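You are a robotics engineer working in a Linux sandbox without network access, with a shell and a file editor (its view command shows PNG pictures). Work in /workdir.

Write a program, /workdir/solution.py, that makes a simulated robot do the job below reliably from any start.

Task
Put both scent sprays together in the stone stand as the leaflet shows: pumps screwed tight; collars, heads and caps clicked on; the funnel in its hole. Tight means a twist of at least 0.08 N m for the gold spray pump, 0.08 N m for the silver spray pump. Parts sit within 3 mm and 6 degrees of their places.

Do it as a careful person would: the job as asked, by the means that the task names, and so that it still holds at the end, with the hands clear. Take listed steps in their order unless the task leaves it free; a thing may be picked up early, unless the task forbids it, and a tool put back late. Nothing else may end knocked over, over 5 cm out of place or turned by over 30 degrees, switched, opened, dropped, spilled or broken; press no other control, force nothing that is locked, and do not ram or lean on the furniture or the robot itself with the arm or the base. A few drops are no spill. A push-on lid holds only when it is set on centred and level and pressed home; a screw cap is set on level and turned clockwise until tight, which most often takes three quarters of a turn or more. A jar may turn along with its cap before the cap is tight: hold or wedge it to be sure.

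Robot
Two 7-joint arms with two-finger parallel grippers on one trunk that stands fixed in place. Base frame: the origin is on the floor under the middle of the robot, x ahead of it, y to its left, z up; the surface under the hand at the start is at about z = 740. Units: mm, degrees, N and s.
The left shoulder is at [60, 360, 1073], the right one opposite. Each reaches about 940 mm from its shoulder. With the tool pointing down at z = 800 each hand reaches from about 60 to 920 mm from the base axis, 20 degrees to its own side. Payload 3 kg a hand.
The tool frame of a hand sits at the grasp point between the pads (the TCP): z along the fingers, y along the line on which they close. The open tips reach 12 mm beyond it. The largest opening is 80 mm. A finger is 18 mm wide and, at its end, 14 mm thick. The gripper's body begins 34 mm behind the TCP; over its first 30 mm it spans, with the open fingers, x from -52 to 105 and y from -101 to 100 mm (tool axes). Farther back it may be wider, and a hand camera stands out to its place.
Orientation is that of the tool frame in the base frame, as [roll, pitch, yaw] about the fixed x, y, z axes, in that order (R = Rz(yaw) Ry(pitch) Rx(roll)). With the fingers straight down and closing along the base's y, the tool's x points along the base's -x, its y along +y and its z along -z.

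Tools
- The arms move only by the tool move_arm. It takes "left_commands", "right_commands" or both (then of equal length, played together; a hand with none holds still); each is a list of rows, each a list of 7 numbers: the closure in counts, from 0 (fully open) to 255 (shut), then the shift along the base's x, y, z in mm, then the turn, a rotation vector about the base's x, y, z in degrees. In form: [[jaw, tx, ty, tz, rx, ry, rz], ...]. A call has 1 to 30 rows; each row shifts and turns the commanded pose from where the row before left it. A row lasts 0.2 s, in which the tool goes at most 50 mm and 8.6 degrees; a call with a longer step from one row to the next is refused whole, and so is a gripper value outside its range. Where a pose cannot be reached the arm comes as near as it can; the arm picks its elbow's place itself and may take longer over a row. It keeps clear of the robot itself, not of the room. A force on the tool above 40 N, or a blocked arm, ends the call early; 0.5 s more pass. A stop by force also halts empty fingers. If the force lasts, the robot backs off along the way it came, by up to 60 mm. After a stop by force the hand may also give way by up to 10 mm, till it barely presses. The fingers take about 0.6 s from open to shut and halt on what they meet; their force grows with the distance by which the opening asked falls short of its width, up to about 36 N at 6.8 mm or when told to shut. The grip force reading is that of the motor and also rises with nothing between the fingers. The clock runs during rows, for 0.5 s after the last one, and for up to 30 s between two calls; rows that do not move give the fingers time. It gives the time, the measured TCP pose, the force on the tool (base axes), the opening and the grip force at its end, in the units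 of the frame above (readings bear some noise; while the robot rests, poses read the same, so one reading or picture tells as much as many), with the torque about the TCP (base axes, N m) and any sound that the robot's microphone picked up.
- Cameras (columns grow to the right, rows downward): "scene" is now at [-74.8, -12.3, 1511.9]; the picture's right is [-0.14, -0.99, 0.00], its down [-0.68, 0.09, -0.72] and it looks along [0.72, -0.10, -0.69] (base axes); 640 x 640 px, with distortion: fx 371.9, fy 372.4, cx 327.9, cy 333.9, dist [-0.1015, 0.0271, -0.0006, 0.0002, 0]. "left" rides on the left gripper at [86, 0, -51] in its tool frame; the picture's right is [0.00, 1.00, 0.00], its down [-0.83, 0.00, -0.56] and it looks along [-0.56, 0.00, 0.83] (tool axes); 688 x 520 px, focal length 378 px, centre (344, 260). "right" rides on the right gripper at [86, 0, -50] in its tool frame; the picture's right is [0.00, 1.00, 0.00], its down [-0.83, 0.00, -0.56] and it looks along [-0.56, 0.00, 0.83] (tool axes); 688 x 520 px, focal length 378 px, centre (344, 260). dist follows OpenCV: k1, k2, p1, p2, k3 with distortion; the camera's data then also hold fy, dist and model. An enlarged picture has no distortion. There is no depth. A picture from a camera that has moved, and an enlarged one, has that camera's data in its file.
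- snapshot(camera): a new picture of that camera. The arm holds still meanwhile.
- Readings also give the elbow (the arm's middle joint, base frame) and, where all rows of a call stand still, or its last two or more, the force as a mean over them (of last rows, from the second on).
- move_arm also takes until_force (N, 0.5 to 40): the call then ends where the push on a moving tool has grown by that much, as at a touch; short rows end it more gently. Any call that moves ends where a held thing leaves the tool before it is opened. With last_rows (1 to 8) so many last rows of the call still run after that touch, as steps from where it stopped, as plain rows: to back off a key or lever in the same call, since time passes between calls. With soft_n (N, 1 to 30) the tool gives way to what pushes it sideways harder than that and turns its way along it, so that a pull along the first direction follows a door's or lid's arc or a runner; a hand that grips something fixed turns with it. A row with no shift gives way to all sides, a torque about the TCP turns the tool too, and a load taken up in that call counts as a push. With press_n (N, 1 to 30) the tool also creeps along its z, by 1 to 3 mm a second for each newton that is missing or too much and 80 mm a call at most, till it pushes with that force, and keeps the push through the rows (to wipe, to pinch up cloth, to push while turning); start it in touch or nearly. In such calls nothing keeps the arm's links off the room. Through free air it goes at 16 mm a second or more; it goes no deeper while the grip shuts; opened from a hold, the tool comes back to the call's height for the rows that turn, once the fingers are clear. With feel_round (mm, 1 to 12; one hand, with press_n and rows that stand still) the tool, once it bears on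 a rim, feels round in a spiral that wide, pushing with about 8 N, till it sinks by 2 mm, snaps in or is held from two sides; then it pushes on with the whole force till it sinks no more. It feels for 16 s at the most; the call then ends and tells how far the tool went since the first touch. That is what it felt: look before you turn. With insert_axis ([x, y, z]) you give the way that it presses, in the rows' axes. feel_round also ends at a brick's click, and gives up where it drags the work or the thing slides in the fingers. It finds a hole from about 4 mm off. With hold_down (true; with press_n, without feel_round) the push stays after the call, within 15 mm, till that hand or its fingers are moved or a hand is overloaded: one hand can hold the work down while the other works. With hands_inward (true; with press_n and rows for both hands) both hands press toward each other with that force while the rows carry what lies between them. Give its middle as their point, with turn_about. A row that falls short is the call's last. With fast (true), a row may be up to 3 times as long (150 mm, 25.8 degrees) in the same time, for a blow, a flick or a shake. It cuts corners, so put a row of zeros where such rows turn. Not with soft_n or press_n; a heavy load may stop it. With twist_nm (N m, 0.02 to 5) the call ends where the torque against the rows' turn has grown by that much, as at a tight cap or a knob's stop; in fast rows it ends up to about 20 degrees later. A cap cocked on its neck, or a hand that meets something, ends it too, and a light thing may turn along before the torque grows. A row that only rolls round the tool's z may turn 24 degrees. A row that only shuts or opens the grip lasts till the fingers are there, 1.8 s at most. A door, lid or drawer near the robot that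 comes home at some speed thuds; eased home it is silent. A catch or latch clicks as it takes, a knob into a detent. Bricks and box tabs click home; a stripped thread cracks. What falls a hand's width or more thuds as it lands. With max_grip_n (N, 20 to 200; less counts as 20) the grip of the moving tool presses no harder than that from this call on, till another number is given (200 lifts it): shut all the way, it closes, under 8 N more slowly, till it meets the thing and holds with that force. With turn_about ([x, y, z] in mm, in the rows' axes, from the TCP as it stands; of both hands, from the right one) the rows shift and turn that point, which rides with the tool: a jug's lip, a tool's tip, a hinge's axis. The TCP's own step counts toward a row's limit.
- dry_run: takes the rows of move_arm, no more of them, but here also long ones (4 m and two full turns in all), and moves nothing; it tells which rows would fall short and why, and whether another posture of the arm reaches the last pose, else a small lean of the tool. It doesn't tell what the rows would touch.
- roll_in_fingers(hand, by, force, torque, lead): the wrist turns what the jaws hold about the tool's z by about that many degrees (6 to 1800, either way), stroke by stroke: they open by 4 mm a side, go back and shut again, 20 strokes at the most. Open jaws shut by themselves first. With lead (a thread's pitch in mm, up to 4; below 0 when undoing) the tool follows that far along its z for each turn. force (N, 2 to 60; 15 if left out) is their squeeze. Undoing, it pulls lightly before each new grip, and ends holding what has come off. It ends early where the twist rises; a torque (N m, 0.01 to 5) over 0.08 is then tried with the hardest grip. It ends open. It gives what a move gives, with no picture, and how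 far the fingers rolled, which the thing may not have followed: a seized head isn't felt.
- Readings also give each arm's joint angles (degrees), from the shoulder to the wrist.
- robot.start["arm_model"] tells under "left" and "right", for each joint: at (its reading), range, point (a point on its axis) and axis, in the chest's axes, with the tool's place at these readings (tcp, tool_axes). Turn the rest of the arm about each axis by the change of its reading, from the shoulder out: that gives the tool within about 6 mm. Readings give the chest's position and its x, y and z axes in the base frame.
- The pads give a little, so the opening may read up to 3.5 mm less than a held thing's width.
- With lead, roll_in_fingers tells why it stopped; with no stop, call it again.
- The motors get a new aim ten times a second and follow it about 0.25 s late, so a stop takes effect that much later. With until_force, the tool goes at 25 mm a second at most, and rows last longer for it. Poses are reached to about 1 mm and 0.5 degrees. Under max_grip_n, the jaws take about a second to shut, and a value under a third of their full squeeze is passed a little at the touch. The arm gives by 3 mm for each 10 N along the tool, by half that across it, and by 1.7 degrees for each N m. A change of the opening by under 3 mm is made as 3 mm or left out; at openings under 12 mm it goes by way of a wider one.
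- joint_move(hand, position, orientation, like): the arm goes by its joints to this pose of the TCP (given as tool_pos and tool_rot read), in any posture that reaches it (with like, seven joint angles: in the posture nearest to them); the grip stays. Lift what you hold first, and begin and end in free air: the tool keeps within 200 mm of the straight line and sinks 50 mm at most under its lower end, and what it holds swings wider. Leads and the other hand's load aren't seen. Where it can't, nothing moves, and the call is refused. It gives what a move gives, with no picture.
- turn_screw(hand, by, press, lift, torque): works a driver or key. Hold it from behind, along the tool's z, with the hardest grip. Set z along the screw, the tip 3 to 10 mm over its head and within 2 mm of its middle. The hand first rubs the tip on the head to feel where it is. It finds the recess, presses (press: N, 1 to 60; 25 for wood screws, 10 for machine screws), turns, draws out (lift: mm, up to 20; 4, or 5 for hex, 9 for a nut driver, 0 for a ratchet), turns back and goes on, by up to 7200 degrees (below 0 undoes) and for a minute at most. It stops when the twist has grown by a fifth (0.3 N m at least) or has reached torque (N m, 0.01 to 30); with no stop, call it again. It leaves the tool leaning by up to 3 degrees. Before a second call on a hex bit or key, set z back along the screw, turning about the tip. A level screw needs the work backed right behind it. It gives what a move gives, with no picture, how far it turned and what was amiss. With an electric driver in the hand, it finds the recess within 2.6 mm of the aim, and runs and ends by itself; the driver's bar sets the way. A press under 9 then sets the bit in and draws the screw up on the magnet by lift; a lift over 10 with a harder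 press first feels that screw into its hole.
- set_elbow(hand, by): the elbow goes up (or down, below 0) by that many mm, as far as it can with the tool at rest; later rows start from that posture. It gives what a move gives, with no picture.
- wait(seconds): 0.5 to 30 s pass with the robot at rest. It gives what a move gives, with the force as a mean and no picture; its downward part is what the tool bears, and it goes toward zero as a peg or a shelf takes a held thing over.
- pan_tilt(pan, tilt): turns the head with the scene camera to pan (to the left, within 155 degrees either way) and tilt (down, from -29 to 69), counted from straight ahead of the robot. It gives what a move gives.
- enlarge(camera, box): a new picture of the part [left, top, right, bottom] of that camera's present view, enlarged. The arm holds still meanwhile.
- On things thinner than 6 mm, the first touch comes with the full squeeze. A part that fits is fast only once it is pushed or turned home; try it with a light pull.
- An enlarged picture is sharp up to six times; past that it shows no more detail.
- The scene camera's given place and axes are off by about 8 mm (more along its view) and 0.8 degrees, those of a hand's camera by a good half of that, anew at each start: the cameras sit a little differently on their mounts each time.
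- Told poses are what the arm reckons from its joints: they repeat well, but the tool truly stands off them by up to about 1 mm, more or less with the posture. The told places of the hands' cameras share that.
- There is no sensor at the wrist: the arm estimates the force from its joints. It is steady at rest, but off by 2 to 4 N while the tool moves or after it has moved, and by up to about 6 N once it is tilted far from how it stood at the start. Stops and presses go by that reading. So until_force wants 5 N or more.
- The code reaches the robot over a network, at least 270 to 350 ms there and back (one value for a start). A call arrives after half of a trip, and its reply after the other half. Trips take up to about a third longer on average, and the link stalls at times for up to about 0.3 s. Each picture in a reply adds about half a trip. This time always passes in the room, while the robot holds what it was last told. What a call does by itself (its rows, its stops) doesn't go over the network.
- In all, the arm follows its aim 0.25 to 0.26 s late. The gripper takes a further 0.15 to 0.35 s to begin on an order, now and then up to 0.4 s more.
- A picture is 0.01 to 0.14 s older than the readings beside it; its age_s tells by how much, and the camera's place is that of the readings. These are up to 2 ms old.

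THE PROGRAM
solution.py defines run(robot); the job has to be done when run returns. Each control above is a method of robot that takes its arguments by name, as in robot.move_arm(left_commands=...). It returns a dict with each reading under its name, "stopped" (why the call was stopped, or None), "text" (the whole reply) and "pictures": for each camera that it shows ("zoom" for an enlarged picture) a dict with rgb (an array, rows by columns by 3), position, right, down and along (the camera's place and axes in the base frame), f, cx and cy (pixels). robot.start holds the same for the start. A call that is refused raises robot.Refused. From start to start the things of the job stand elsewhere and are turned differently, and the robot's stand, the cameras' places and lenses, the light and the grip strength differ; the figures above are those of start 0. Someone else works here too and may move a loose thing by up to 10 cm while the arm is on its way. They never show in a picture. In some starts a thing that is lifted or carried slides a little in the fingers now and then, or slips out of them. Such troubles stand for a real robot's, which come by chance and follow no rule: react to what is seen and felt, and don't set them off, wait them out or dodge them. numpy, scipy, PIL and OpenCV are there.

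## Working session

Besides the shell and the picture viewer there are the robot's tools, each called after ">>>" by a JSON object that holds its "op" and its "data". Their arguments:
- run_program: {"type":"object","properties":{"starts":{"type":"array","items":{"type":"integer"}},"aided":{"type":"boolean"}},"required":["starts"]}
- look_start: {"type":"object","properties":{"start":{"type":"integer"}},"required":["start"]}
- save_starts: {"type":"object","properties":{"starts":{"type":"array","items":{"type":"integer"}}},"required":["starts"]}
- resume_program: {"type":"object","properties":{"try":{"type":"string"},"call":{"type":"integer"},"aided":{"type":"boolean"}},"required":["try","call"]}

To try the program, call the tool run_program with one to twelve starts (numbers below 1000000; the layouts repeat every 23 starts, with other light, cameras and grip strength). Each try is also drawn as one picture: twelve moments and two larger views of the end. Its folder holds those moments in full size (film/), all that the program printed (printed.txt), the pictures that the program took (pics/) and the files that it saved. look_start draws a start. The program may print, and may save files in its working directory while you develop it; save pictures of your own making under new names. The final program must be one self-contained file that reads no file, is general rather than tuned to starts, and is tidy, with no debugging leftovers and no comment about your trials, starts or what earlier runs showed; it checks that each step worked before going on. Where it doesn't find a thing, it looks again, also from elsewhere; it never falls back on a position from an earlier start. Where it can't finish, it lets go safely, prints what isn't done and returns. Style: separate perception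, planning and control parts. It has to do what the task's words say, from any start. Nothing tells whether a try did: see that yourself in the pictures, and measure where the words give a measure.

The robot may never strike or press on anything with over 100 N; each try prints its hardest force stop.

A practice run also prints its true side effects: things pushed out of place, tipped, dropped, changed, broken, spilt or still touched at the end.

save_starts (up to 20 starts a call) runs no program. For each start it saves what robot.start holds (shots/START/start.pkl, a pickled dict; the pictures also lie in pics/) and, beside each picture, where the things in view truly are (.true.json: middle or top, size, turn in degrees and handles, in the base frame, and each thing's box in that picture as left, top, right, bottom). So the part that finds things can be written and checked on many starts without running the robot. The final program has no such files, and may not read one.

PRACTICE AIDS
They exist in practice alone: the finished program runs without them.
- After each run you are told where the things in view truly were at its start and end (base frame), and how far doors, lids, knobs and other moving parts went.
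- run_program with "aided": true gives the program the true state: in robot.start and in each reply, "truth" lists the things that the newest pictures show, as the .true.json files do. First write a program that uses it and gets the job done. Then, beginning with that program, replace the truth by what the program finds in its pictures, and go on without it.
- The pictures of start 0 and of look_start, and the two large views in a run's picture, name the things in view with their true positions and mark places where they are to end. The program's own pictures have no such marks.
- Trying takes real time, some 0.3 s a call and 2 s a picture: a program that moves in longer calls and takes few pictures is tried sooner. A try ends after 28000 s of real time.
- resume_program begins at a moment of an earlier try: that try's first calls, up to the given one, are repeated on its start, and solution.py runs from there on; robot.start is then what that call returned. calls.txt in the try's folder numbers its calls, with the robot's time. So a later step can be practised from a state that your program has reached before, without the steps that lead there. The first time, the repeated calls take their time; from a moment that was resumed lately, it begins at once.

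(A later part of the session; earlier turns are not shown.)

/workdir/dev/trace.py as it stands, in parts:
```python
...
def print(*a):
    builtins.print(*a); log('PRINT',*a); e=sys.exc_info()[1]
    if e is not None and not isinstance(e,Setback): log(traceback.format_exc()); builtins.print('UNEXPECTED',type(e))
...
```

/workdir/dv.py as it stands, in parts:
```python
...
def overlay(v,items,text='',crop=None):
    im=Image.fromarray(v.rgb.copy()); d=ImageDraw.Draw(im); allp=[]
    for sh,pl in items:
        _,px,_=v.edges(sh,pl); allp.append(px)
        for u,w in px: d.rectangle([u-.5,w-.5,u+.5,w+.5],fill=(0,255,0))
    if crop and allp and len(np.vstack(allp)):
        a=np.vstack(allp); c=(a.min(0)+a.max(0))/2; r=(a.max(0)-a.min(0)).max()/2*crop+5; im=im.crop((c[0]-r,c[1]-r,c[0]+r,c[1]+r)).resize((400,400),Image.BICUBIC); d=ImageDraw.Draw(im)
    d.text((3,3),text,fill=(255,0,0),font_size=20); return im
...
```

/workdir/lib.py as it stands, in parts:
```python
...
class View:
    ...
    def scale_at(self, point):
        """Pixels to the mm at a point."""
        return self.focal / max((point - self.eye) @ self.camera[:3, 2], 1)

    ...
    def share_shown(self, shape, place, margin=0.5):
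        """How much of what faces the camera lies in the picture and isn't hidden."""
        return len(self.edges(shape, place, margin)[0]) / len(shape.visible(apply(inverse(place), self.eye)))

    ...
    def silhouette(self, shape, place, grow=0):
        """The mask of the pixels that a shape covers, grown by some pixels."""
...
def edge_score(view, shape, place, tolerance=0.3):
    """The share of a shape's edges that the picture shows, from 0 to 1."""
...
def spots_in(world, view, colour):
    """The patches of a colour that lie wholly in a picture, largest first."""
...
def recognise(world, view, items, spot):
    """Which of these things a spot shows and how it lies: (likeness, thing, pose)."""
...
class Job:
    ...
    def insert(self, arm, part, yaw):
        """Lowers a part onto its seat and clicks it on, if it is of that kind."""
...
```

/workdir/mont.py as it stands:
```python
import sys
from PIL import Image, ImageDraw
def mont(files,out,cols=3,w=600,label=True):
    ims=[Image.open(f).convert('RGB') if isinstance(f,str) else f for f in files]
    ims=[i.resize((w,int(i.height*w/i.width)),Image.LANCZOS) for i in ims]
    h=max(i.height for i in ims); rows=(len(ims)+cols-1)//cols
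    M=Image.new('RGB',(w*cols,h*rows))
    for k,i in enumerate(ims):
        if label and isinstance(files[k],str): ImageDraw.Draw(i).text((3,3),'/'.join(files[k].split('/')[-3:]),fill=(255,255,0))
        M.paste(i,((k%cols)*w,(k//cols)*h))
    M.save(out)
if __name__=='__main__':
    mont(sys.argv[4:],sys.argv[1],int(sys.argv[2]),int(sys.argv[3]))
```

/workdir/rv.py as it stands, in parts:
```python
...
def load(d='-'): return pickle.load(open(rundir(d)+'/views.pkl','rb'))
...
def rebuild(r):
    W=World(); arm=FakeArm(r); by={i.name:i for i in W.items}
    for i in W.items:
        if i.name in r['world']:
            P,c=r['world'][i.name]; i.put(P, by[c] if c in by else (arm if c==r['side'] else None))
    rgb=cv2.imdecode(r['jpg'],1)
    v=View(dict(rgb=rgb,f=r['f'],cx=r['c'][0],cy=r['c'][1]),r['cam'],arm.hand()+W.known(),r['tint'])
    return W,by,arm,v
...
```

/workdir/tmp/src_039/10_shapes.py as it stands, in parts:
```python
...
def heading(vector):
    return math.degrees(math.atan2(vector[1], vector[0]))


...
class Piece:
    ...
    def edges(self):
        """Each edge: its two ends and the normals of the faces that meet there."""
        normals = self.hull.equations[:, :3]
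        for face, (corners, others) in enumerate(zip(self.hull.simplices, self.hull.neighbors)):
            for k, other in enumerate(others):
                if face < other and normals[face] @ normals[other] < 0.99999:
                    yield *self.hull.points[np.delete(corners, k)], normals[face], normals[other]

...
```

```bash
cd /workdir && cat src/15_things.py && cat src/20_fit.py
```

```text
TABLE, TALLEST = 740.0, 111.0
WORK_AREA = np.array([[260.0, -660.0], [1060.0, 660.0]])


@dataclass(frozen=True)
class Kind:
    """What is known beforehand of a kind of thing."""
    shape: Shape
    hub: float              # height of the middle of its coloured bulk
    step: float             # how finely to search for it
    leans: tuple = (0,)     # how its axis can lean when it rests on a flat top
    period: float = 0       # the turn about its axis after which it looks the same; 0 if round
    zones: tuple = ()       # (from, to, width): where along its axis it can be gripped
    free: float = 0         # over its seat by this much, it is clear of everything
    entry: float = 0        # over its seat by this much, it may catch on a rim
    loose: float = 0        # over its seat by this much at most, it has gone in
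    home: float = 2.8       # over its seat by this much at most, as seen, it is all the way down
    landing: float = 0      # over its seat by this much, it is let go
    fastening: str = "rest"

    @property
    def turn_step(self):
        """How finely to search for the way it is turned."""
        return math.degrees(2.2 * self.step / np.linalg.norm(self.shape.corners - (0, 0, self.hub), axis=1).max())


KINDS = {
    "leaflet": Kind(LEAFLET, 130, 8, period=360),
    "stand": Kind(STAND, 20, 4, period=360),
    "rack": Kind(RACK, 35, 5, period=180),
    "flacon": Kind(FLACON, 34, 2.5, (0, 90), 90, ((24, 58, 34),), free=18, entry=18, loose=2),
    "pump": Kind(PUMP, 57, 1.8, (90,), 0, ((50, 63, 21),),
                 free=60, entry=20, loose=8.5, landing=4, fastening="screw"),
    "collar": Kind(COLLAR, 7, 1.5, (0, 107, 180), 0, ((4, 15, 27.3), (0, 4, 34)),
                   free=24, entry=15, loose=4, fastening="click"),
    "head": Kind(HEAD, 9, 1.0, (0, 90, 180), 0, ((0, 15, 14),), free=8, entry=7, loose=6.7, fastening="click"),
    "cap": Kind(CAP, 21, 2.0, (0, 90, 180), 0, ((3, 35, 34),),
                free=30, entry=11, loose=7, home=4.5, fastening="click"),
    "funnel": Kind(FUNNEL, 31, 1.5, (67, 180), 0, ((28, 36, 30),), free=15, entry=15, loose=2),
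}


def resting(kind, xy, level, yaw, lean):
    """The pose of a thing that rests on a level with its hub over xy."""
    rotation = turn([0, 0, yaw]) @ turn([0, lean, 0])
    hub = rotation[:, 2] * kind.hub
    return pose((xy[0] - hub[0], xy[1] - hub[1], level - (kind.shape.corners @ rotation[2]).min()), rotation)


class Thing:
    """Something in the room. Its pose is kept relative to what carries it, if anything does."""

    def __init__(self, shape, carrier=None, offset=None):
        self.shape, self.carrier, self.offset = shape, carrier, offset

    @property
    def known(self):
        return self.offset is not None and (self.carrier is None or self.carrier.known)

    @property
    def pose(self):
        return self.offset if self.carrier is None else self.carrier.pose @ self.offset

    def put(self, place, carrier=None):
        self.carrier = carrier
        self.offset = place if carrier is None else inverse(carrier.pose) @ place

    def contains(self, point):
        return any(piece.distance(apply(inverse(self.pose), point)) < 0 for piece in self.shape.pieces)

    def rides_on(self, other):
        return self.carrier is not None and (self.carrier is other or self.carrier.rides_on(other))


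class Item(Thing):
    """A thing of the job. A part has a seat: a position on its base."""

    def __init__(self, name, colour, base=None, seat=None):
        self.name, self.colour, self.kind = name, colour, KINDS[name.split()[-1]]
        super().__init__(self.kind.shape)
        self.base, self.seat = base, seat
        self.last_pose = None
        self.in_heap = False    # it lies on or against others, where one look doesn't find it
        self.locked = False     # it was heard to snap or felt to be tight, or needs neither
        self.fastened = False   # and was then seen in its place

    @property
    def hub(self):
        return apply(self.pose, (0, 0, self.kind.hub))

    @property
    def top(self):
        return apply(self.pose, self.shape.corners)[:, 2].max()

    @property
    def bottom(self):
        return apply(self.pose, self.shape.corners)[:, 2].min()

    @property
    def goal(self):
        return self.base.pose @ pose(self.seat)

    def off_seat(self):
        """How far it is beside its seat, how far above it, and how much it leans."""
        miss = self.pose[:3, 3] - self.goal[:3, 3]
        return math.hypot(*miss[:2]), miss[2], lean_of(self.pose)

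    def is_engaged(self):
        """Whether it is lower than the rims on which it could have caught."""
        return self.off_seat()[1] < self.kind.entry - 2

    def is_on_seat(self):
        """Whether it has gone into or onto its seat, fastened or not."""
        beside, above, lean = self.off_seat()
        return (self.is_engaged() or above < self.kind.loose) and above > -3 and beside < 2.5 and lean < 12

    def found_at(self, place):
        self.put(place)
        if self.base and self.base.known and self.is_on_seat():
            self.put(place, self.base)
        else:
            self.locked = self.fastened = False

    def lose(self):
        if self.known:
            self.last_pose = self.pose
        self.carrier, self.offset, self.in_heap = None, None, False


class World:
    """The things on the table. The parts are listed in the order of the leaflet's steps."""

    def __init__(self):
        self.leaflet, self.rack, self.stand = Item("leaflet", None), Item("rack", "gold"), Item("stone stand", "grey")
        pink = Item("pink flacon", "red", self.stand, (POCKET_PLACES[0], 0, POCKET_FLOOR))
        blue = Item("blue flacon", "blue", self.stand, (POCKET_PLACES[1], 0, POCKET_FLOOR))
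        self.parts = [pink, blue]
        for kind, height in (("pump", 13.6), ("collar", 62), ("head", 79)):
            self.parts += [Item("gold " + kind, "gold", pink, (0, 0, height)),
                           Item("silver " + kind, "grey", blue, (0, 0, height))]
        self.parts += [Item("red cap", "red", pink, (0, 0, 66)), Item("blue cap", "blue", blue, (0, 0, 66)),
                       Item("funnel", "grey", self.stand, (HOLE_PLACE, 0, STAND_HEIGHT - SPOUT))]
        self.items = [self.leaflet, self.rack, self.stand] + self.parts
        self.glimpses = []      # patches in which nothing was made out: (colour, eye, a point on the line of sight)

    def known(self):
        return [item for item in self.items if item.known]

    def loose(self):
        return [part for part in self.parts if part.known and part.carrier is None]

    def with_riders(self, item):
        return [item] + [other for other in self.items if other.rides_on(item)]

    def whole(self, item):
        """The shape of a thing together with all that sits on it."""
        members = [(item.shape, pose())]
        for rider in self.with_riders(item)[1:]:
            place = rider.offset if rider.carrier is item else rider.carrier.offset @ rider.offset
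            members.append((rider.shape, place))
        return joined(members, max(item.kind.step / 1.6, 1.5)) if members[1:] else item.shape


# =============================================================================
# 2. Perception
# =============================================================================

# Brightness and two colour differences; colour tells an outline from a shadow.
CHANNELS = np.array([[0.25, 0.35, 0.25], [1.2, -1.2, 0.0], [0.8, 0.8, -1.6]], np.float32)


class View:
    """A pinhole picture. 'covers' maps things that hide what is behind them to their poses."""

    def __init__(self, picture, camera, covers=(), table_tint=(0, 0)):
        self.rgb = picture["rgb"]
        self.table_tint = table_tint
        self.focal = picture["f"]
        self.centre = np.array([picture["cx"], picture["cy"]]) - 0.5
        self.size = np.array(self.rgb.shape[1::-1])
        self.camera = camera
        self.eye = camera[:3, 3]
        self.covers = {thing: thing.pose for thing in covers}
        self._slopes = {}

    def without(self, *things):
        """The same picture, for a look at these things."""
        other = copy.copy(self)
        other.covers = {thing: place for thing, place in self.covers.items() if thing not in things}
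        return other

    def with_moved(self, *things):
        """The same picture, now that more is known of where these things are."""
        other = copy.copy(self)
        other.covers = {**self.covers, **{thing: thing.pose for thing in things}}
        return other

    def project(self, points):
        seen = apply(inverse(self.camera), points)
        return self.centre + self.focal * seen[..., :2] / np.maximum(seen[..., 2:], 1)

    def on_level(self, pixels, z):
        """The points at height z that show at these pixels."""
        flat = (np.asarray(pixels, float) - self.centre) / self.focal
        rays = np.concatenate([flat, np.ones_like(flat[..., :1])], axis=-1) @ self.camera[:3, :3].T
        return self.eye + rays * (z - self.eye[2]) / np.minimum(rays[..., 2:], -1e-3)

    def scale_at(self, point):
        """Pixels to the mm at a point."""
        return self.focal / max((point - self.eye) @ self.camera[:3, 2], 1)

    def contains(self, pixels, border=3):
        return ((pixels > border) & (pixels < self.size - 1 - border)).all(axis=-1)

    def slopes(self, blur):
        """The picture's contrast across x and across y, channel by channel."""
        blur = 2 ** (round(2 * math.log2(max(blur, 1.0))) / 2)
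        if blur not in self._slopes:
            level = np.log(cv2.GaussianBlur(self.rgb.astype(np.float32), (0, 0), blur) + 25) @ CHANNELS.T
            self._slopes[blur] = [cv2.Sobel(level, cv2.CV_32F, dx, 1 - dx) * (blur * 0.31) for dx in (1, 0)]
        return self._slopes[blur]

    def contrast(self, pixels, normals, blur):
        """The contrast across and along lines that pass these pixels (rows by columns by 2)."""
        maps = pixels.astype(np.float32)
        gx, gy = (cv2.remap(slope, maps, None, cv2.INTER_LINEAR) for slope in self.slopes(blur))
        nx, ny = normals[..., :1].astype(np.float32), normals[..., 1:].astype(np.float32)
        return np.linalg.norm(gx * nx + gy * ny, axis=-1), np.linalg.norm(gy * nx - gx * ny, axis=-1)

    def covered(self, points, margin=0.0):
        hidden = np.zeros(len(points), bool)
        for thing, place in self.covers.items():
            back = inverse(place)
            hidden |= thing.shape.hides(apply(back, points), apply(back, self.eye), margin)
        return hidden

    def edges(self, shape, place, margin=0.5):
        """A shape's visible edge points (own frame), their pixels and their normals in the picture."""
        index = shape.visible(apply(inverse(place), self.eye))
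        points = apply(place, shape.points[index])
        pixels = self.project(points)
        ways = self.project(points + shape.tangents[index] @ place[:3, :3].T) - pixels
        lengths = np.linalg.norm(ways, axis=1)
        keep = self.contains(pixels) & (lengths > 0.25 * self.scale_at(apply(place, shape.middle)))
        keep[keep] = ~self.covered(points[keep], margin)
        normals = ways[keep, ::-1] * [1, -1] / lengths[keep, None]
        return shape.points[index[keep]], pixels[keep], normals

    def share_shown(self, shape, place, margin=0.5):
        """How much of what faces the camera lies in the picture and isn't hidden."""
        return len(self.edges(shape, place, margin)[0]) / len(shape.visible(apply(inverse(place), self.eye)))

    def tint(self):
        """Each pixel's redness and yellowness beyond the table's. Shadows don't show in it."""
        level = np.log(cv2.GaussianBlur(self.rgb.astype(np.float32), (0, 0), 0.8 + self.focal / 1200) + 5)
        return level[..., :2] - level[..., 1:] - np.float32(self.table_tint)

    def in_work_area(self):
        """The mask of the pixels that show the table's work area, or things on it."""
        pixels = grid(*map(np.arange, self.size)).reshape(*self.size, 2).swapaxes(0, 1)
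        points = self.on_level(pixels, TABLE)[..., :2]
        return ((points > WORK_AREA[0]) & (points < WORK_AREA[1])).all(axis=-1)

    def uncovered(self, grow=0.0):
        """The mask of the pixels that show none of the covers, each grown by some mm."""
        mask = np.ones(self.rgb.shape[:2], bool)
        for thing, place in self.covers.items():
            scale = self.scale_at(apply(place, thing.shape.middle))
            mask &= ~self.silhouette(thing.shape, place, min(grow * scale + 2, 20))
        return mask

    def silhouette(self, shape, place, grow=0):
        """The mask of the pixels that a shape covers, grown by some pixels."""
        mask = np.zeros(self.rgb.shape[:2], np.uint8)
        for piece in shape.pieces:
            corners = apply(place, piece.corners)
            if ((corners - self.eye) @ self.camera[:3, 2]).min() > 1:
                outline = cv2.convexHull(np.clip(self.project(corners), -9000, 9000).round().astype(np.int32))
                cv2.fillConvexPoly(mask, outline, 1)
                cv2.polylines(mask, [outline], True, 1, 1 + 2 * round(grow))
        return mask > 0


def edge_quality(across, along):
    """Near 1 for a clear edge that runs the expected way, near 0 for none."""
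    return np.maximum(across - along, 0) / (across + 0.05)


def edge_score(view, shape, place, tolerance=0.3):
    """The share of a shape's edges that the picture shows, from 0 to 1."""
    _, pixels, normals = view.edges(shape, place)
    if len(pixels) < 10:
        return 0.0
    span = max(tolerance * view.scale_at(apply(place, shape.middle)), 0.8)
    probes = pixels[:, None] + np.linspace(-span, span, 5)[:, None] * normals[:, None]
    quality = edge_quality(*view.contrast(probes, normals[:, None], span / 1.5)).max(axis=1)
    return float(quality.sum() / (len(quality) + 4))


def best_shift(view, shape, place, shifts, step):
    """Tries shifts of a pose that lie about a step apart. Gives the best score and its pose."""
    points, _, normals = view.edges(shape, place)
    if len(points) < 10:
        return 0.0, place
    some = np.linspace(0, len(points) - 1, min(len(points), 70)).astype(int)
    pixels = view.project(apply(place, points[some]) + shifts[:, None])
    blur = 0.5 * step * view.scale_at(apply(place, shape.middle))
    scores = edge_quality(*view.contrast(pixels, normals[some], blur)).sum(axis=1) / (len(some) + 4)
    return float(scores.max()), pose(shifts[scores.argmax()]) @ place


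def match_edges(view, shape, place, reach):
    """Looks across each edge of a shape for the picture's edge, up to 'reach' mm away."""
    points, pixels, normals = view.edges(shape, place, margin=min(reach, 1.5) + 0.2)
    if not len(points):
        return points, pixels, normals, np.zeros(0)
    span = max(reach * view.scale_at(apply(place, shape.middle)), 2.0)
    steps = np.linspace(-span, span, 25)
    across, along = view.contrast(pixels[:, None] + steps[:, None] * normals[:, None], normals[:, None], span / 6)
    peaks = (across[:, 1:-1] >= across[:, :-2]) & (across[:, 1:-1] > across[:, 2:])
    quality = edge_quality(across, along)[:, 1:-1] * peaks
    best = (quality * across[:, 1:-1] ** 0.3 * np.exp(-0.8 * (steps[1:-1] / span) ** 2)).argmax(axis=1)
    rows = np.arange(len(points))
    before, at, after = (across[rows, best + k] for k in range(3))
    shift = np.clip(0.5 * (before - after) / np.minimum(before - 2 * at + after, -1e-9), -0.5, 0.5)
    offsets = steps[best + 1] + shift * (steps[1] - steps[0])
    return points, pixels + offsets[:, None] * normals, normals, quality[rows, best]


def fit(sightings, spread, reaches, start=None):
    """Finds the unknowns with which shapes fall on the pictures' edges.

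    A sighting is (view, shape, place), where place(unknowns) is the shape's pose.
    'spread' tells how far from zero each unknown is expected.
    """
    spread = np.asarray(spread, float)
    unknowns = np.zeros(len(spread)) if start is None else np.array(start, float)
    for reach in reaches:
        matches = [match_edges(view, shape, place(unknowns), reach) for view, shape, place in sightings]
        weights = np.concatenate([match[3] for match in matches])
        slacks = [max(reach * view.scale_at(apply(place(unknowns), shape.middle)) / 4, 0.5)
                  for view, shape, place in sightings]

        def misses(values):
            return np.concatenate([
                ((view.project(apply(place(values), points)) - found) * normals).sum(axis=1) / slack
                for (view, _, place), (points, found, normals, _), slack in zip(sightings, matches, slacks)])

        slopes = np.column_stack([misses(unknowns + step) for step in 0.01 * np.eye(len(spread))])
        miss = misses(unknowns)
        slopes = (slopes - miss[:, None]) / 0.01
        change = np.zeros(len(spread))
        for softness in (4, 2, 1, 1, 1):
            trust = 0.3 * weights / (1 + ((miss + slopes @ change) / softness) ** 2)
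            normal = slopes.T @ (trust[:, None] * slopes) + np.diag(spread ** -2)
            change = -np.linalg.solve(normal, slopes.T @ (trust * miss) + unknowns / spread ** 2)
        unknowns = unknowns + change
    return unknowns


def refined(view, shape, place, spread, reaches, axes=np.eye(3), shift=np.zeros(3)):
    """Fits one pose, shifted along and turned about these axes through the shape's middle.

    It is expected at 'place', and the fit begins a 'shift' from there.
    Blur makes a thing look a little larger or smaller, so its size is an unknown, too.
    """
    middle = pose(apply(place, shape.middle), axes)
    rest = inverse(middle) @ place

    def moved(change):
        return middle @ pose(change[:3], turn(change[3:6]) * (1 + change[6] / 100)) @ rest

    change = fit([(view, shape, moved)], (*spread, 0.5 if shape.radius < 60 else 0.1), reaches,
                 start=[*shift @ axes, 0, 0, 0, 0])
    return moved([*change[:6], 0])


def best_of(view, shape, places):
    """The score and the pose that fit best. The first one, which is what was expected, wins a near tie."""
    scores = [edge_score(view, shape, place) for place in places]
    best = int(np.argmax(scores)) if max(scores) > scores[0] + 0.025 else 0
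    return scores[best], places[best]


def camera_mount(wide, close_ups, opening):
    """Where a camera truly sits in the tool frame, from pictures of the fingers taken in that frame."""
    marks = finger_marks(opening)
    shifts = grid(spaced(12, 1.2), spaced(12, 1.2), spaced(24, 2)) @ wide.camera[:3, :3].T
    _, start = best_shift(wide, marks, pose(), shifts, 1.2)

    def moved(change):
        return nudged(start, change)

    change = fit([(view, marks, moved) for view in close_ups], [4, 4, 4, 0.6, 0.6, 0.6], [1.2, 1, 0.6, 0.4, 0.25, 0.25])
    score = min(edge_score(view, marks, moved(change), 0.15) for view in close_ups)
    return inverse(moved(change)) @ wide.camera, score
```

```bash
cd /workdir && OMP_NUM_THREADS=1 python3 rv.py 42:93 12 1 800 && cat dev/trace.py && cat dv.py && head -c 5000 runs/042_start93/log.txt
```

```text
# ---- dev tracing
import pickle, time, traceback, builtins, sys
_log=open('log.txt','w'); np.set_printoptions(precision=2,suppress=True,linewidth=200)
def log(*a): builtins.print(*a,file=_log,flush=True)
def print(*a):
    builtins.print(*a); log('PRINT',*a); e=sys.exc_info()[1]
    if e is not None and not isinstance(e,Setback): log(traceback.format_exc()); builtins.print('UNEXPECTED',type(e))
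_NM={'gold spray pump':'gold pump','silver spray pump':'silver pump','gold spray head':'gold head','silver spray head':'silver head','red flacon cap':'red cap','blue flacon cap':'blue cap','little funnel':'funnel','scent spray leaflet':'leaflet'}
class Proxy:
    def __init__(s,r): s.r=r; s.start=r.start; s.Refused=r.Refused; s.n=0; s.truth={}; s.t=0
    def __getattr__(s,name):
        def f(**k):
            r=getattr(s.r,name)(**k); s.n+=1
            for t in r.get('truth') or []: s.truth[_NM.get(t['name'],t['name'])]=t
            if name=='dry_run':
                if 'every row is in reach' not in r: log('  dry_run FAIL',r['text'][:110].replace('\n',' '))
            elif 'time' in r and name not in('snapshot','enlarge'):
                s.t=r['time']; h=[h for h in('left','right') if h+'_commands' in k or k.get('hand')==h][0]; rows=k.get(h+'_commands'); 
                std=('tool_pos','tool_rot','contact_force','moment','gripper_width','grip_force','joint angles','elbow','mean force','chest position','chest axes','pan, tilt','time','text','pictures','truth','stopped',' hand)','stops so far',"tool's z of")
                log(f"  [{r['time']:.0f}] {name[:4]} {h[0]}",f"{len(rows)}x j{rows[-1][0]} {np.sum(rows,0)[1:].round(1).tolist()}" if rows else '',{a:b for a,b in k.items() if 'commands' not in a and a not in('insert_axis','hand')} or '',f"-> {r[h+'_tool_pos']} F{r[h+'_contact_force']} w{r[h+'_gripper_width']} q{[round(q) for q in r[h+'_joint angles']]}",'STOP '+str(r['stopped']).replace('the force on the tool changed by as much as was asked','UF').split('hand):')[-1].split('; the commanded')[0] if r['stopped'] else '',{a:b for a,b in r.items() if not a.endswith(std)} or '')
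            return r
        return f
_views=[]; _job=None
def _pp(P): return f"{P[:3,3].round(1).tolist()} lean {lean_of(P):.1f} hd {heading(P[:3,2]) if 20<lean_of(P)<160 else heading(P[:3,0]):.1f}"
def _tr(n):
    t=_job.arms[0].robot.truth.get(n); return f"T{t['centre'][:2]} {t['foot_top_z']} tilt{t['tilt']}" if t else ''
def _wrap(cls,name,show):
    old=getattr(cls,name) if cls else globals()[name]
    def f(*a,**k):
        t=time.process_time(); r=old(*a,**k); dt=time.process_time()-t
        try: m=show(r,*a,**k)
        except Exception as e: m=f'{name} showerr {e!r}'
        if m: log(m,f'({dt:.1f}s)' if dt>1 else '')
        return r
    if cls: setattr(cls,name,f)
    else: globals()[name]=f
def _announce(name):
    old=getattr(Job,name)
    def f(s,*a,**k):
        log('==',name,*[x.name if isinstance(x,Item) else x.side if isinstance(x,Arm) else round(x,1) if isinstance(x,(int,float)) else '' for x in a]); return old(s,*a,**k)
    setattr(Job,name,f)
for _n in('approach','deliver','line_up','tighten','set_down','inspect','look_from_above','search_for','make_room'): _announce(_n)
def _keep(v,c,*a,**k):
    v.n=len(_views); W=c.world
    _views.append(dict(jpg=cv2.imencode('.jpg',v.rgb,[1,95])[1],f=v.focal,c=v.centre+.5,cam=v.camera,tint=v.table_tint,tool=c.arm.pose,opening=c.arm.opening,side=c.arm.side,t=c.arm.robot.t,
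        world={i.name:(i.pose,getattr(i.carrier,'name',None) or getattr(i.carrier,'side',None)) for i in W.known()},truth=dict(c.arm.robot.truth),fits=[]))
_wrap(Camera,'view',_keep)
_last=[0]
_es=edge_score
def edge_score(view,shape,place,tolerance=.3):
    s=_es(view,shape,place,tolerance); _last.append(s); return s
def _best(): m=max(_last[-2:]); return f'v{len(_views)-1} s{m:.2f}'
def _fit(n,P): _views[-1]['fits'].append((n,P))
def _rec(r,world,view,items,spot):
    if r[1]: _fit(r[1].name,r[2])
    return f" recog v{len(_views)-1} {[i.name for i in items]} a{spot.area:.0f} -> {r[0]:.2f} "+(f"{r[1].name} {_pp(r[2])} {_tr(r[1].name)}" if r[1] else '')
_wrap(None,'recognise',_rec)
def _any(r,views,item,point):
    _fit(item.name,r[1]); _views[-2]['fits'].append((item.name,r[1]))
    return f" any v{len(_views)-1} {item.name} at {point.round(0)} -> {r[0]:.2f} {_pp(r[1])} hub {apply(r[1],item.kind.hub*UP).round(0)} {_tr(item.name)}"
_wrap(None,'any_stance',_any)
_wrap(None,'camera_mount',lambda r,w,*a:f"calib {r[1]:.2f} {r[0][:3,3]-w.camera[:3,3]} {turn_between(w.camera,r[0])}")
_wrap(None,'find_leaflet',lambda r,*a:f"leaflet {r[0]:.2f} {_pp(r[1])} {_tr('leaflet')}")
_wrap(Camera,'is_gone',lambda r,c,v,i:f" GONE {i.name} v{v.n}" if r else None)
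def _trk(r,c,i,*a):
    _fit(i.name,i.pose); return f" track {i.name} {_best()} moved {r if r is None else round(r,2)} {_pp(i.pose)} {_tr(i.name)}"
_wrap(Camera,'track',_trk)
def _sea(r,c,i,*a):
    for o in c.world.with_riders(c.world.stand):
        if o is not i: _fit(o.name,o.pose)
    return f" seat {_best()} {np.round(_last[-4:],2)} {r} goal {i.goal[:3,3]} miss {(i.pose-i.goal)[:3,3]} lean {lean_of(i.pose):.1f}"
_wrap(Camera,'track_seat',_sea)
def _hld(r,c,i,*a):
    _fit(i.name,i.pose); g=Grip.of_held(i,0); return f" held {i.name} {_best()} {r} o{g.origin} slant {g.slant:.1f} spin {g.spin:.1f} {_tr(i.name)}"
_wrap(Camera,'measure_held',_hld)
def _std(r,c,i,*a):
    if r: _fit(i.name,i.pose)
    return f" seated {i.name} {_best()} {r} {np.round(i.off_seat(),2) if r else ''} {_tr(i.name)}"
_wrap(Camera,'measure_seated',_std)
_wrap(Job,'take',lambda r,j,p,m:f" taken o{p.offset[:3,3]}")
_wrap(Planner,'plan',lambda m,pl,p,*a,**k:f"plan {p.name}: "+(f"{m.arm.side} {m.aim} slant {m.grip.slant:.1f} o{m.grip.origin} c{m.grip.cost:.1f} start {None if m.start is None else m.start.round(1)} end {None if m.end is None else m.end.round(1)}" if m else 'NONE'))
_wrap(Planner,'boxed_in',lambda r,*a:'== boxed_in '+str([p.name for p in r]))
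_wrap(Arm,'screw',lambda r,a,*k:"   roll yaws "+str([(t['yaw'],t['foot_top_z']) for n,t in a.robot.truth.items() if 'pump' in n]))
def main(job): job.run()
def run(robot):
    global _job
    t=time.time()
    try: _job=Job(Proxy(robot)); main(_job)
    except BaseException: log(traceback.format_exc()); builtins.print(traceback.format_exc()[-300:])
    finally:
        log('END real',round(time.time()-t),'cpu',round(time.process_time()),'calls',_job.arms[0].robot.n,'views',len(_views)); pickle.dump(_views,open('views.pkl','wb'))
from lib import *
import lib, pickle, glob
from PIL import Image, ImageDraw
from mont import mont
np.set_printoptions(precision=2,suppress=True,linewidth=170)
def told(p): 
    return pose(p['position'],Rotation.from_matrix(np.array([p['right'],p['down'],p['along']]).T).as_matrix())
def toolpose(st,h): return pose(st[h+'_tool_pos'],Rotation.from_euler('xyz',st[h+'_tool_rot'],degrees=True).as_matrix())
def overlay(v,items,text='',crop=None):
    im=Image.fromarray(v.rgb.copy()); d=ImageDraw.Draw(im); allp=[]
    for sh,pl in items:
        _,px,_=v.edges(sh,pl); allp.append(px)
        for u,w in px: d.rectangle([u-.5,w-.5,u+.5,w+.5],fill=(0,255,0))
    if crop and allp and len(np.vstack(allp)):
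        a=np.vstack(allp); c=(a.min(0)+a.max(0))/2; r=(a.max(0)-a.min(0)).max()/2*crop+5; im=im.crop((c[0]-r,c[1]-r,c[0]+r,c[1]+r)).resize((400,400),Image.BICUBIC); d=ImageDraw.Draw(im)
    d.text((3,3),text,fill=(255,0,0),font_size=20); return im
import json
SH={'stand':STAND,'flacon':FLACON,'funnel':FUNNEL,'pump':PUMP,'collar':COLLAR,'head':HEAD,'cap':CAP,'leaflet':LEAFLET}
def true_pose(t):
    k=t['name'].split()[-1]
    if k=='pump' and t['tilt']>45: return pose([*t['centre'][:2],750.5],turn([0,0,t['yaw']])@turn([0,-90,0]))@pose([0,0,-36.5])
    return pose([*t['centre'][:2],t['foot_top_z'][0]],turn([0,0,t['yaw']+(90 if k=='leaflet' else 0)]))
def truths(n):
    T={}
    for f in glob.glob(f'/workdir/shots/{n}/pics/*.true.json'):
        for t in json.load(open(f))['things']: T[t['name']]=t
    return T
def start_view(n,h):
    st=pickle.load(open(f'/workdir/shots/{n}/start.pkl','rb')); M=pickle.load(open('/workdir/tmp/mounts.pkl','rb')); T=toolpose(st,h)
    cov=[Thing(FINGER,offset=T@f) for f in finger_poses(80)]
    return View(st['pictures'][h],T@M[n,h],cov)
calib 0.75 [0.39 7.84 4.29] [-0.08 -0.45 -0.14] 
leaflet 0.79 [932.8, 131.0, 740.6] lean 0.0 hd -9.6 T[933.0, 131.0] [740.0, 1005.0] tilt0 
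calib 0.73 [ 7.12 -0.49  0.61] [-0.3  -0.2   0.05] 
  [7] move r 7x j0 [-204.6, -168.1, 50.2, 0.0, -0.0, -10.0]  -> [380.2, -520.2, 1050.0] F[-0.4, -0.8, 0.0] w79.9 q[-13, -34, -13, 154, -8, 60, -10]  
  [9] move l 2x j0 [-55.9, -38.4, 5.2, -0.0, -8.0, 0.1]  -> [539.5, 189.7, 1038.8] F[1.9, 0.1, -0.1] w79.9 q[12, -8, 8, 135, -2, 46, 22]  
 recog v3 ['pink flacon', 'red cap'] a2395 -> 0.69 pink flacon [617.7, 255.6, 739.8] lean 0.0 hd 23.3 T[618.0, 256.0] [740.0, 814.0] tilt0 
 recog v4 ['blue flacon', 'blue cap'] a2740 -> 0.72 blue flacon [729.2, 229.9, 739.8] lean 0.0 hd 57.3 T[730.0, 230.0] [740.0, 814.0] tilt0 
 recog v5 ['blue cap'] a1249 -> 0.71 blue cap [740.9, 69.9, 739.9] lean 0.0 hd 1.7 T[741.0, 70.0] [740.0, 777.0] tilt0 
 recog v6 ['rack', 'gold pump', 'gold collar'] a872 -> 0.76 gold collar [736.7, 333.2, 739.8] lean 0.0 hd 0.2 T[737.0, 333.0] [740.0, 755.0] tilt0 
 recog v7 ['stone stand'] a14996 -> 0.76 stone stand [649.7, 64.6, 739.3] lean 0.0 hd -94.8 T[650.0, 65.0] [740.0, 766.0] tilt0 
 recog v8 ['silver pump', 'silver collar', 'funnel'] a561 -> 0.61 silver collar [743.1, 129.5, 739.9] lean 0.0 hd 0.2 T[743.0, 130.0] [740.0, 755.0] tilt0 (1.2s)
 recog v9 ['silver pump', 'silver head', 'funnel'] a394 -> 0.48 silver pump [779.6, -10.6, 750.3] lean 89.8 hd -147.0 T[749.0, -30.0] [740.0, 761.0] tilt90 (1.2s)
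  [21] move l 10x j0 [-159.5, 330.3, 11.2, -0.9, 8.0, 9.9]  -> [379.6, 520.3, 1051.1] F[-0.2, -1.2, 0.4] w79.9 q[-9, -34, -17, 153, -10, 60, -8]  
  [24] move r 10x j0 [159.8, 330.2, -10.0, -0.8, -8.0, 9.9]  -> [540.2, -189.8, 1040.5] F[1.2, -0.3, 0.3] w79.9 q[5, -8, 15, 134, -1, 46, 21]  
 recog v11 ['rack'] a11972 -> 0.72 rack [734.2, -172.3, 739.8] lean 0.0 hd 89.8  
 recog v12 ['gold pump', 'gold head'] a344 -> 0.57 gold head [554.8, -75.7, 747.1] lean 90.3 hd 43.6 T[572.0, -191.0] [740.0, 756.0] tilt0 
 recog v13 ['gold pump'] a229 -> 0.20 gold pump [578.7, -248.9, 750.5] lean 90.1 hd 97.8 T[574.0, -85.0] [740.0, 761.0] tilt90 
 recog v15 ['gold pump'] a123 -> 0.21 gold pump [786.7, -612.4, 750.0] lean 89.2 hd 1.0 T[574.0, -85.0] [740.0, 761.0] tilt90 
 recog v17 ['funnel'] a762 -> 0.74 funnel [732.7, -227.0, 782.5] lean 0.0 hd -0.7 T[735.0, -225.0] [782.0, 818.0] tilt0 
 recog v18 ['silver head'] a139 -> 0.55 silver head [637.9, -224.5, 740.0] lean 0.0 hd 0.2 T[639.0, -223.0] [740.0, 756.0] tilt0 
  [36] move r 10x j0 [-160.2, -330.2, 9.5, 0.9, 7.9, -9.9]  -> [381.4, -519.1, 1050.2] F[-1.1, -0.2, 1.6] w79.9 q[-14, -34, -12, 154, -8, 59, -10]  
  [40] move l 10x j0 [50.4, -370.3, -11.1, -0.2, 7.9, -10.0]  -> [430.8, 150.9, 1040.1] F[-0.3, 0.8, 0.2] w79.9 q[14, -15, 13, 138, 8, 64, 23]  
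 recog v20 ['red cap'] a1306 -> 0.75 red cap [482.8, 70.4, 739.9] lean 0.0 hd 0.4 T[483.0, 71.0] [740.0, 777.0] tilt0 
 recog v21 ['gold pump'] a341 -> 0.30 gold pump [521.8, -218.9, 750.5] lean 90.0 hd 33.1 T[574.0, -85.0] [740.0, 761.0] tilt90 
  [47] move l 10x j0 [-50.8, 369.1, 9.9, 0.3, -7.8, 9.9]  -> [380.0, 518.8, 1050.2] F[0.1, -0.6, -0.1] w79.9 q[-9, -34, -17, 154, -11, 60, -8]  
  [51] move r 10x j0 [48.6, 369.1, -10.2, 0.5, 8.3, 10.1]  -> [429.0, -152.2, 1039.9] F[0.4, -0.5, -0.3] w79.9 q[10, -16, 18, 139, 9, 64, 22]  
 recog v23 ['gold pump'] a240 -> 0.23 gold pump [563.2, -248.0, 750.4] lean 89.9 hd 81.0 T[574.0, -85.0] [740.0, 761.0] tilt90 
  [56] move r 10x j0 [-49.0, -367.8, 10.1, -0.8, -8.1, -10.1]  -> [379.9, -520.7, 1050.0] F[-0.2, -1.1, 1.2] w79.9 q[-13, -33, -13, 153, -8, 60, -10]  
  [59] move l 9x j0 [280.0, -188.8, -10.2, -0.1, -0.0, -19.5]  -> [659.4, 331.2, 1041.2] F[-0.1, 0.6, -0.7] w79.9 q[8, 11, -5, 109, 1, 60, -8]  
  [63] move l 9x j0 [-279.4, 188.8, 8.8, 0.2, -0.3, 19.8]  -> [379.2, 520.1, 1049.0] F[0.8, -0.1, -0.1] w79.9 q[-9, -34, -17, 154, -10, 60, -8]  
  [66] move r 9x j0 [280.1, 190.7, -10.0, -0.1, -0.2, 20.0]  -> [660.3, -328.8, 1040.1] F[0.4, -0.5, -0.2] w79.9 q[3, 11, 0, 110, 0, 60, -7]  
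 recog v26 ['gold pump'] a274 -> 0.24 gold pump [513.6, -192.4, 750.4] lean 89.9 hd -1.7 T[574.0, -85.0] [740.0, 761.0] tilt90 
  [72] move r 9x j0 [-280.3, -191.2, 9.9, 0.3, 0.1, -19.9]  -> [381.4, -518.7, 1050.0] F[0.4, -0.7, 0.1] w79.9 q[-13, -34, -12, 154, -8, 60, -10]  
  [74] move l 6x j0 [140.8, -140.1, -49.0, -1.0, 5.1, 10.1]  -> [520.8, 379.5, 1000.1] F[0.2, 0.1, 0.2] w79.9 q[1, -7, -4, 136, 1, 56, 17]  
  [78] move l 6x j0 [-140.8, 140.5, 49.9, 1.1, -5.3, -10.2]  -> [381.0, 519.6, 1049.9] F[0.8, -0.7, -0.5] w79.9 q[-8, -34, -17, 154, -11, 60, -7]  
  [80] move r 6x j0 [138.6, 138.7, -50.0, 1.2, 4.8, -10.0]  -> [520.4, -379.8, 1000.1] F[-0.8, -2.3, 0.8] w79.9 q[-4, -7, 1, 137, 2, 55, 16]  
 recog v29 ['gold pump'] a290 -> 0.22 gold pump [615.8, -229.6, 750.7] lean 90.3 hd 142.2 T[574.0, -85.0] [740.0, 761.0] tilt90 
  [86] move r 6x j0 [-140.4, -140.2, 49.9, -1.2, -5.0, 10.1]  -> [378.8, -520.8, 1049.5] F[0.4, -0.2, -1.1] w79.9 q[
```

View /workdir/tmp/m.png

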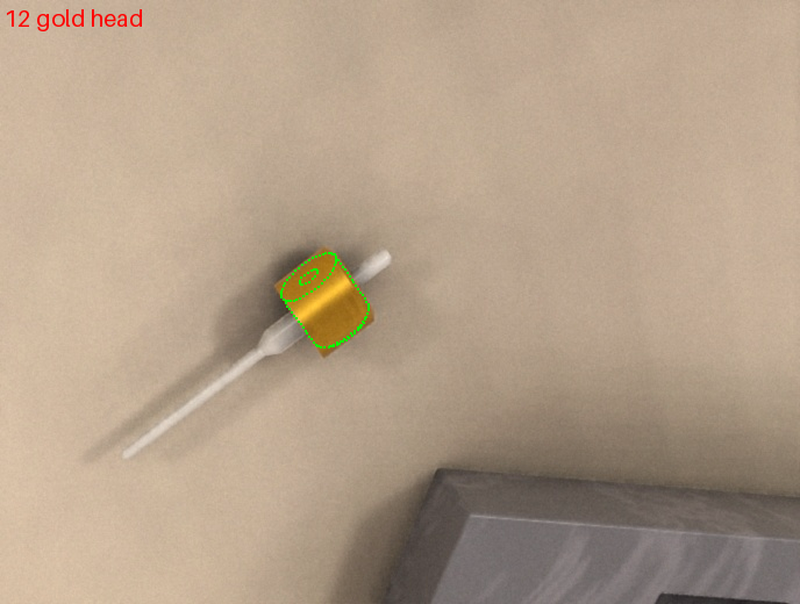

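```bash
cd /workdir && cat > tmp/t93.py <<'EOF'
import sys; sys.path.insert(0,'/workdir')
from rv import *
V=load('42:93'); r=V[12]
W,by,arm,v=rebuild(r)
sp=spots_in(W,v,'gold')
for s in sp: print(s.area,s.point)
s=sp[0]
ims=[]
for n in ('gold pump','gold head','gold collar'):
    sc,it,P=recognise(W,v,[by[n]],s)
    sh=by[n].shape
    print(n,sc,'edge',edge_score(v,sh,P),'expl',(v.silhouette(sh,P,2)&s.mask).sum()/s.mask.sum(),'expl0',(v.silhouette(sh,P,0)&s.mask).sum()/s.mask.sum(),'nedge',len(v.edges(sh,P)[0]),'shown',v.share_shown(sh,P),P[:3,3],heading(P[:3,2]), v.scale_at(P[:3,3]))
    ims.append(overlay(v,[(sh,P)],n))
mont(ims,'tmp/m.png',3,600)
EOF
OMP_NUM_THREADS=1 python3 tmp/t93.py; grep -n "PUMP\b" -A8 src/10_shapes.py | head -40; cat src/10_shapes.py | sed -n 60,240p
```

```text
346.31138978251784 [559.08 -71.67 750.  ]
gold pump 0.527748167514801 edge 0.527748167514801 expl 1.0 expl0 0.9784389823199655 nedge 242 shown 0.9272030651340997 [ 597.54 -113.19  750.43] 132.8618348096104 3.390199576765502
gold head 0.5691165021135149 edge 0.5821707844734192 expl 0.9775765416127641 expl0 0.8837861147046141 nedge 130 shown 1.0 [554.83 -75.7  747.08] 44.117172559377536 3.667153588306006
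gold collar 0.26045410840122696 edge 0.29997172951698303 expl 0.8682621819749892 expl0 0.8251401466149202 nedge 175 shown 0.9162303664921466 [563.86 -77.61 757.51] -143.78443778841566 3.686130780888306
205:PUMP = Shape([lathe((0.9, -0.7), (1.35, 0.3), (1.35, 40)), lathe((1.35, 40), (3.25, 43), (3.25, 56)),
206-              lathe((10.5, 50), (10.5, 63.1), (9, 64.1)), lathe((2, 64.1), (2, 72.3), (1.4, 73))],
207-             loop(ring(7.1, 50), -UP))
208-COLLAR = Shape([lathe((17.13, 0), (17.13, 4)), lathe((13.76, 4), (13.76, 15))],
209-               loop(ring(11, 15), UP) + loop(ring(11, 0), -UP))
210-HEAD = Shape([lathe((7.05, 0), (7.05, 15.1), (6.05, 16.13))], loop(ring(2.3, 0, 16), -UP), spacing=1)
211-CAP = Shape([lathe((17.08, 0), (17.08, 35.15), (15.07, 37.17))], loop(ring(17.08, 5)) + loop(ring(14, 0), -UP))
212-FUNNEL = Shape([lathe((2.55, 0), (2.55, 15)), lathe((2.55, 15), (15, 28), (15, 36))], loop(ring(14.45, 36), UP))
213-
    length = np.linalg.norm(end - start)
    count = max(1, round(length / spacing))
    shares = (np.arange(count) + 0.5) / count
    return start + shares[:, None] * (end - start), np.tile((end - start) / length, (count, 1))


class Piece:
    """A convex solid, given by its corners."""

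    def __init__(self, corners):
        self.hull = ConvexHull(corners)
        self.corners = self.hull.points[self.hull.vertices]
        self.planes = np.unique(self.hull.equations.round(5), axis=0)

    def edges(self):
        """Each edge: its two ends and the normals of the faces that meet there."""
        normals = self.hull.equations[:, :3]
        for face, (corners, others) in enumerate(zip(self.hull.simplices, self.hull.neighbors)):
            for k, other in enumerate(others):
                if face < other and normals[face] @ normals[other] < 0.99999:
                    yield *self.hull.points[np.delete(corners, k)], normals[face], normals[other]

    def distance(self, points):
        """About how far outside the piece the points lie; below zero inside."""
        return (points @ self.planes[:, :3].T + self.planes[:, 3]).max(axis=-1)

    def hides(self, points, eye, margin):
        """Whether the piece, grown by a margin, lies between the points and the eye."""
        at_point = points @ self.planes[:, :3].T + self.planes[:, 3] - margin
        rate = self.planes[:, :3] @ eye + self.planes[:, 3] - margin - at_point
        crossing = -at_point / np.where(np.abs(rate) < 1e-9, 1e-9, rate)
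        enter = np.where(rate <= -1e-9, crossing, 0).max(axis=1)
        leave = np.where(rate > -1e-9, crossing, 1).min(axis=1)
        return np.maximum(enter, 0) < np.minimum(leave, 1)


def lathe(*profile):
    """A round piece from its (radius, height) pairs."""
    return Piece(np.vstack([ring(radius, z) for radius, z in profile]))


def spaced(reach, step):
    """Values a step apart, as far as 'reach' to either side of zero."""
    return step * np.arange(-round(reach / step), round(reach / step) + 1)


def grid(*values):
    """All combinations of the values, one in each row."""
    return np.stack(np.meshgrid(*values, indexing="ij"), axis=-1).reshape(-1, len(values)).astype(float)


def block(xs, ys, zs, rounding=0.0):
    corners = grid(*[(low + rounding, high - rounding) for low, high in (xs, ys, zs)])
    ways = grid(*[(-1, -0.4, 0, 0.4, 1)] * 3)
    ways = ways[np.abs(ways).max(axis=1) == 1]
    ways /= np.linalg.norm(ways, axis=1, keepdims=True)
    return Piece((corners[:, None] + rounding * ways).reshape(-1, 3) if rounding else corners)


def loft(*sections):
    """A piece from its level sections, each given as (xs, ys, z)."""
    return Piece(np.vstack([rectangle(*section) for section in sections]))


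def prism(outline, ys):
    """A piece from its (x, z) outline."""
    return Piece([(x, y, z) for x, z in outline for y in ys])


def rectangle(xs, ys, z):
    return np.array([[xs[0], ys[0], z], [xs[1], ys[0], z], [xs[1], ys[1], z], [xs[0], ys[1], z]], float)


def loop(points, normal=None):
    """A closed line drawn on a flat face or, with no normal given, round a cylinder."""
    return [(a, b, a * (1, 1, 0) / np.linalg.norm(a[:2]) if normal is None else normal)
            for a, b in zip(points, np.roll(points, -1, axis=0))]


class Shape:
    """Convex pieces and the lines on their faces, as points that may show as edges."""

    def __init__(self, pieces, lines=(), spacing=1.5):
        self.pieces, self.lines = pieces, lines
        edges = [(*edge, edge[2] @ edge[3] < 0.75) for piece in pieces for edge in piece.edges()]
        edges += [(a, b, normal, normal, True) for a, b, normal in lines]
        samples = [(point, tangent, *faces) for a, b, *faces in edges if math.dist(a, b) > 0.07 * spacing
                   for point, tangent in zip(*along_line(a, b, spacing))]
        self.points, self.tangents, self.normals, self.other_normals, self.sharp = map(np.array, zip(*samples))
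        self.corners = np.vstack([piece.corners for piece in pieces] or [self.points])
        self.middle = (self.corners.min(axis=0) + self.corners.max(axis=0)) / 2
        self.radius = np.linalg.norm(self.corners - self.middle, axis=1).max()

    def visible(self, eye):
        """The indices of the edge points that show from an eye (in the shape's frame)."""
        rays = eye - self.points
        rays /= np.linalg.norm(rays, axis=1, keepdims=True)
        one, other = (rays * self.normals).sum(axis=1), (rays * self.other_normals).sum(axis=1)
        index = np.flatnonzero((one * other < 0) | ((np.minimum(one, other) > 0.12) & self.sharp))
        return index[~self.hides(self.points[index], eye, -0.15)]

    def hides(self, points, eye, margin):
        """Whether the shape, grown by a margin, lies between the points and the eye."""
        rays, to_middle = points - eye, self.middle - eye
        shares = np.clip(rays @ to_middle / (rays * rays).sum(axis=1), 0, 1)
        near = np.linalg.norm(shares[:, None] * rays - to_middle, axis=1) < self.radius + 2 * max(margin, 0)
        hidden = np.zeros(len(points), bool)
        if near.any():
            for piece in self.pieces:
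                hidden[near] |= piece.hides(points[near], eye, margin)
        return hidden


def skin(pieces, spacing):
    """Points about a spacing apart all over the surface of some pieces."""
    points = []
    for piece in pieces:
        for corners in piece.hull.points[piece.hull.simplices]:
            shares = grid(*[np.linspace(0, 1, 2 + int(np.ptp(corners, axis=0).max() / spacing * 2))] * 2)
            points.append(corners[0] + shares[shares.sum(axis=1) < 1.001] @ (corners[1:] - corners[0]))
    points = np.vstack(points)
    _, first = np.unique((points / spacing).round(), axis=0, return_index=True)
    return np.vstack([points[first]] + [piece.corners for piece in pieces if len(piece.corners) < 20])


def joined(members, spacing=1.5):
    """One shape made of several (shape, pose) pairs."""
    return Shape([Piece(apply(place, piece.corners)) for shape, place in members for piece in shape.pieces],
                 [(*apply(place, [a, b]), place[:3, :3] @ normal)
                  for shape, place in members for a, b, normal in shape.lines], spacing)


# Each thing's frame has its origin in the middle of its foot, with z up its axis.
POCKET_PLACES, POCKET_SIDES, POCKET_FLOOR = (-52.0, 18.0), np.array([-17.8, 17.8]), 8.0
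HOLE_PLACE, STAND_HEIGHT, RACK_HEIGHT, SPOUT = 70.0, 26.0, 57.5, 15.0

STAND = Shape([block((-95, 95), (-36, 36), (0, STAND_HEIGHT))],
              [line for x in POCKET_PLACES
               for line in loop(rectangle(x + POCKET_SIDES, POCKET_SIDES, STAND_HEIGHT), UP)]
              + loop(ring(3.6, STAND_HEIGHT, 16, HOLE_PLACE), UP), spacing=3)
RACK = Shape([block((-80, 80), (-20, 20), (0, RACK_HEIGHT))], spacing=3)
LEAFLET = Shape([prism([(-96, 5), (53, 265), (96, 0), (-92, 0)], (-210, 210))],
                loop(apply(pose((-96, 0, 5), turn([0, -60.2, 0])), rectangle((22, 68), (-196, -74), 0.2)),
                     turn([0, -60.2, 0]) @ UP), spacing=6)
FLACON = Shape([block((-16.9, 16.9), (-16.9, 16.9), (0, 62), rounding=2.2), lathe((7, 62), (7, 74))], spacing=2)
PUMP = Shape([lathe((0.9, -0.7), (1.35, 0.3), (1.35, 40)), lathe((1.35, 40), (3.25, 43), (3.25, 56)),
              lathe((10.5, 50), (10.5, 63.1), (9, 64.1)), lathe((2, 64.1), (2, 72.3), (1.4, 73))],
             loop(ring(7.1, 50), -UP))
COLLAR = Shape([lathe((17.13, 0), (17.13, 4)), lathe((13.76, 4), (13.76, 15))],
               loop(ring(11, 15), UP) + loop(ring(11, 0), -UP))
HEAD = Shape([lathe((7.05, 0), (7.05, 15.1), (6.05, 16.13))], loop(ring(2.3, 0, 16), -UP), spacing=1)
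CAP = Shape([lathe((17.08, 0), (17.08, 35.15), (15.07, 37.17))], loop(ring(17.08, 5)) + loop(ring(14, 0), -UP))
FUNNEL = Shape([lathe((2.55, 0), (2.55, 15)), lathe((2.55, 15), (15, 28), (15, 36))], loop(ring(14.45, 36), UP))

# The hand in the tool frame. A finger is given with its pad's face at y = 0.
PAD_MIDDLE, PAD_HALF, FINGER_END = 3.0, 8.75, 12.4
FINGER = Shape([prism([(-9.3, -6.5), (9.3, -6.5), (9.3, 10), (7.3, FINGER_END), (-7.3, FINGER_END), (-9.3, 10)],
                      (0, 14.3)),
                loft(((-9.8, 9.8), (8, 15.5), -6.5), ((-12.3, 12.3), (21, 31), -34))], spacing=4)
PALM = Shape([loft(((-18, 18), (-101, 101), -34), ((-27, 27), (-103, 103), -60), ((-32, 32), (-103, 103), -112)),
              block((-53, -25), (-17, 17), (-84, -44))], spacing=20)
HAND_BODY = PALM.pieces + [prism([(90, -50), (112, -75), (92, -92), (70, -66)], (-17, 17)),    # the camera
                           prism([(25, -90), (25, -106), (85, -84), (78, -70)], (-12, 12))]    # its bracket
FINGER_LINES = np.array([
    [(-7.69, 0.49, -5.96), (-7.98, 7.47, -6)], [(-6.22, 7.96, -6.39), (9.78, 7.97, -6.38)],
    [(9.51, 9.42, -5.13), (9.54, 9.42, 7.37)], [(8.05, 1.03, 10.29), (8.38, 9.02, 10.22)],
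    [(-7.99, 0.09, -5.49), (-7.93, 0, -0.09)], [(9.99, 8.44, -7.42), (11.66, 21.22, -29.38)],
    [(-7.99, 8.33, -7.27), (-10.72, 21.52, -29.17)], [(9.78, 16.15, -7.29), (12.29, 28.37, -29.24)]])


def finger_poses(opening):
    """Where the two fingers are in the tool frame."""
    return [spun(angle) @ pose((0, opening / 2, 0)) for angle in (0, 180)]


def finger_marks(opening):
    """The fingers' lines that a hand's camera sees, in the tool frame."""
    return Shape([], [(*((line + (0, opening / 2, 0)) * (1, side, 1)), np.array([1.0, 0, 0]))
                      for line in FINGER_LINES for side in (1, -1)], spacing=0.8)
```

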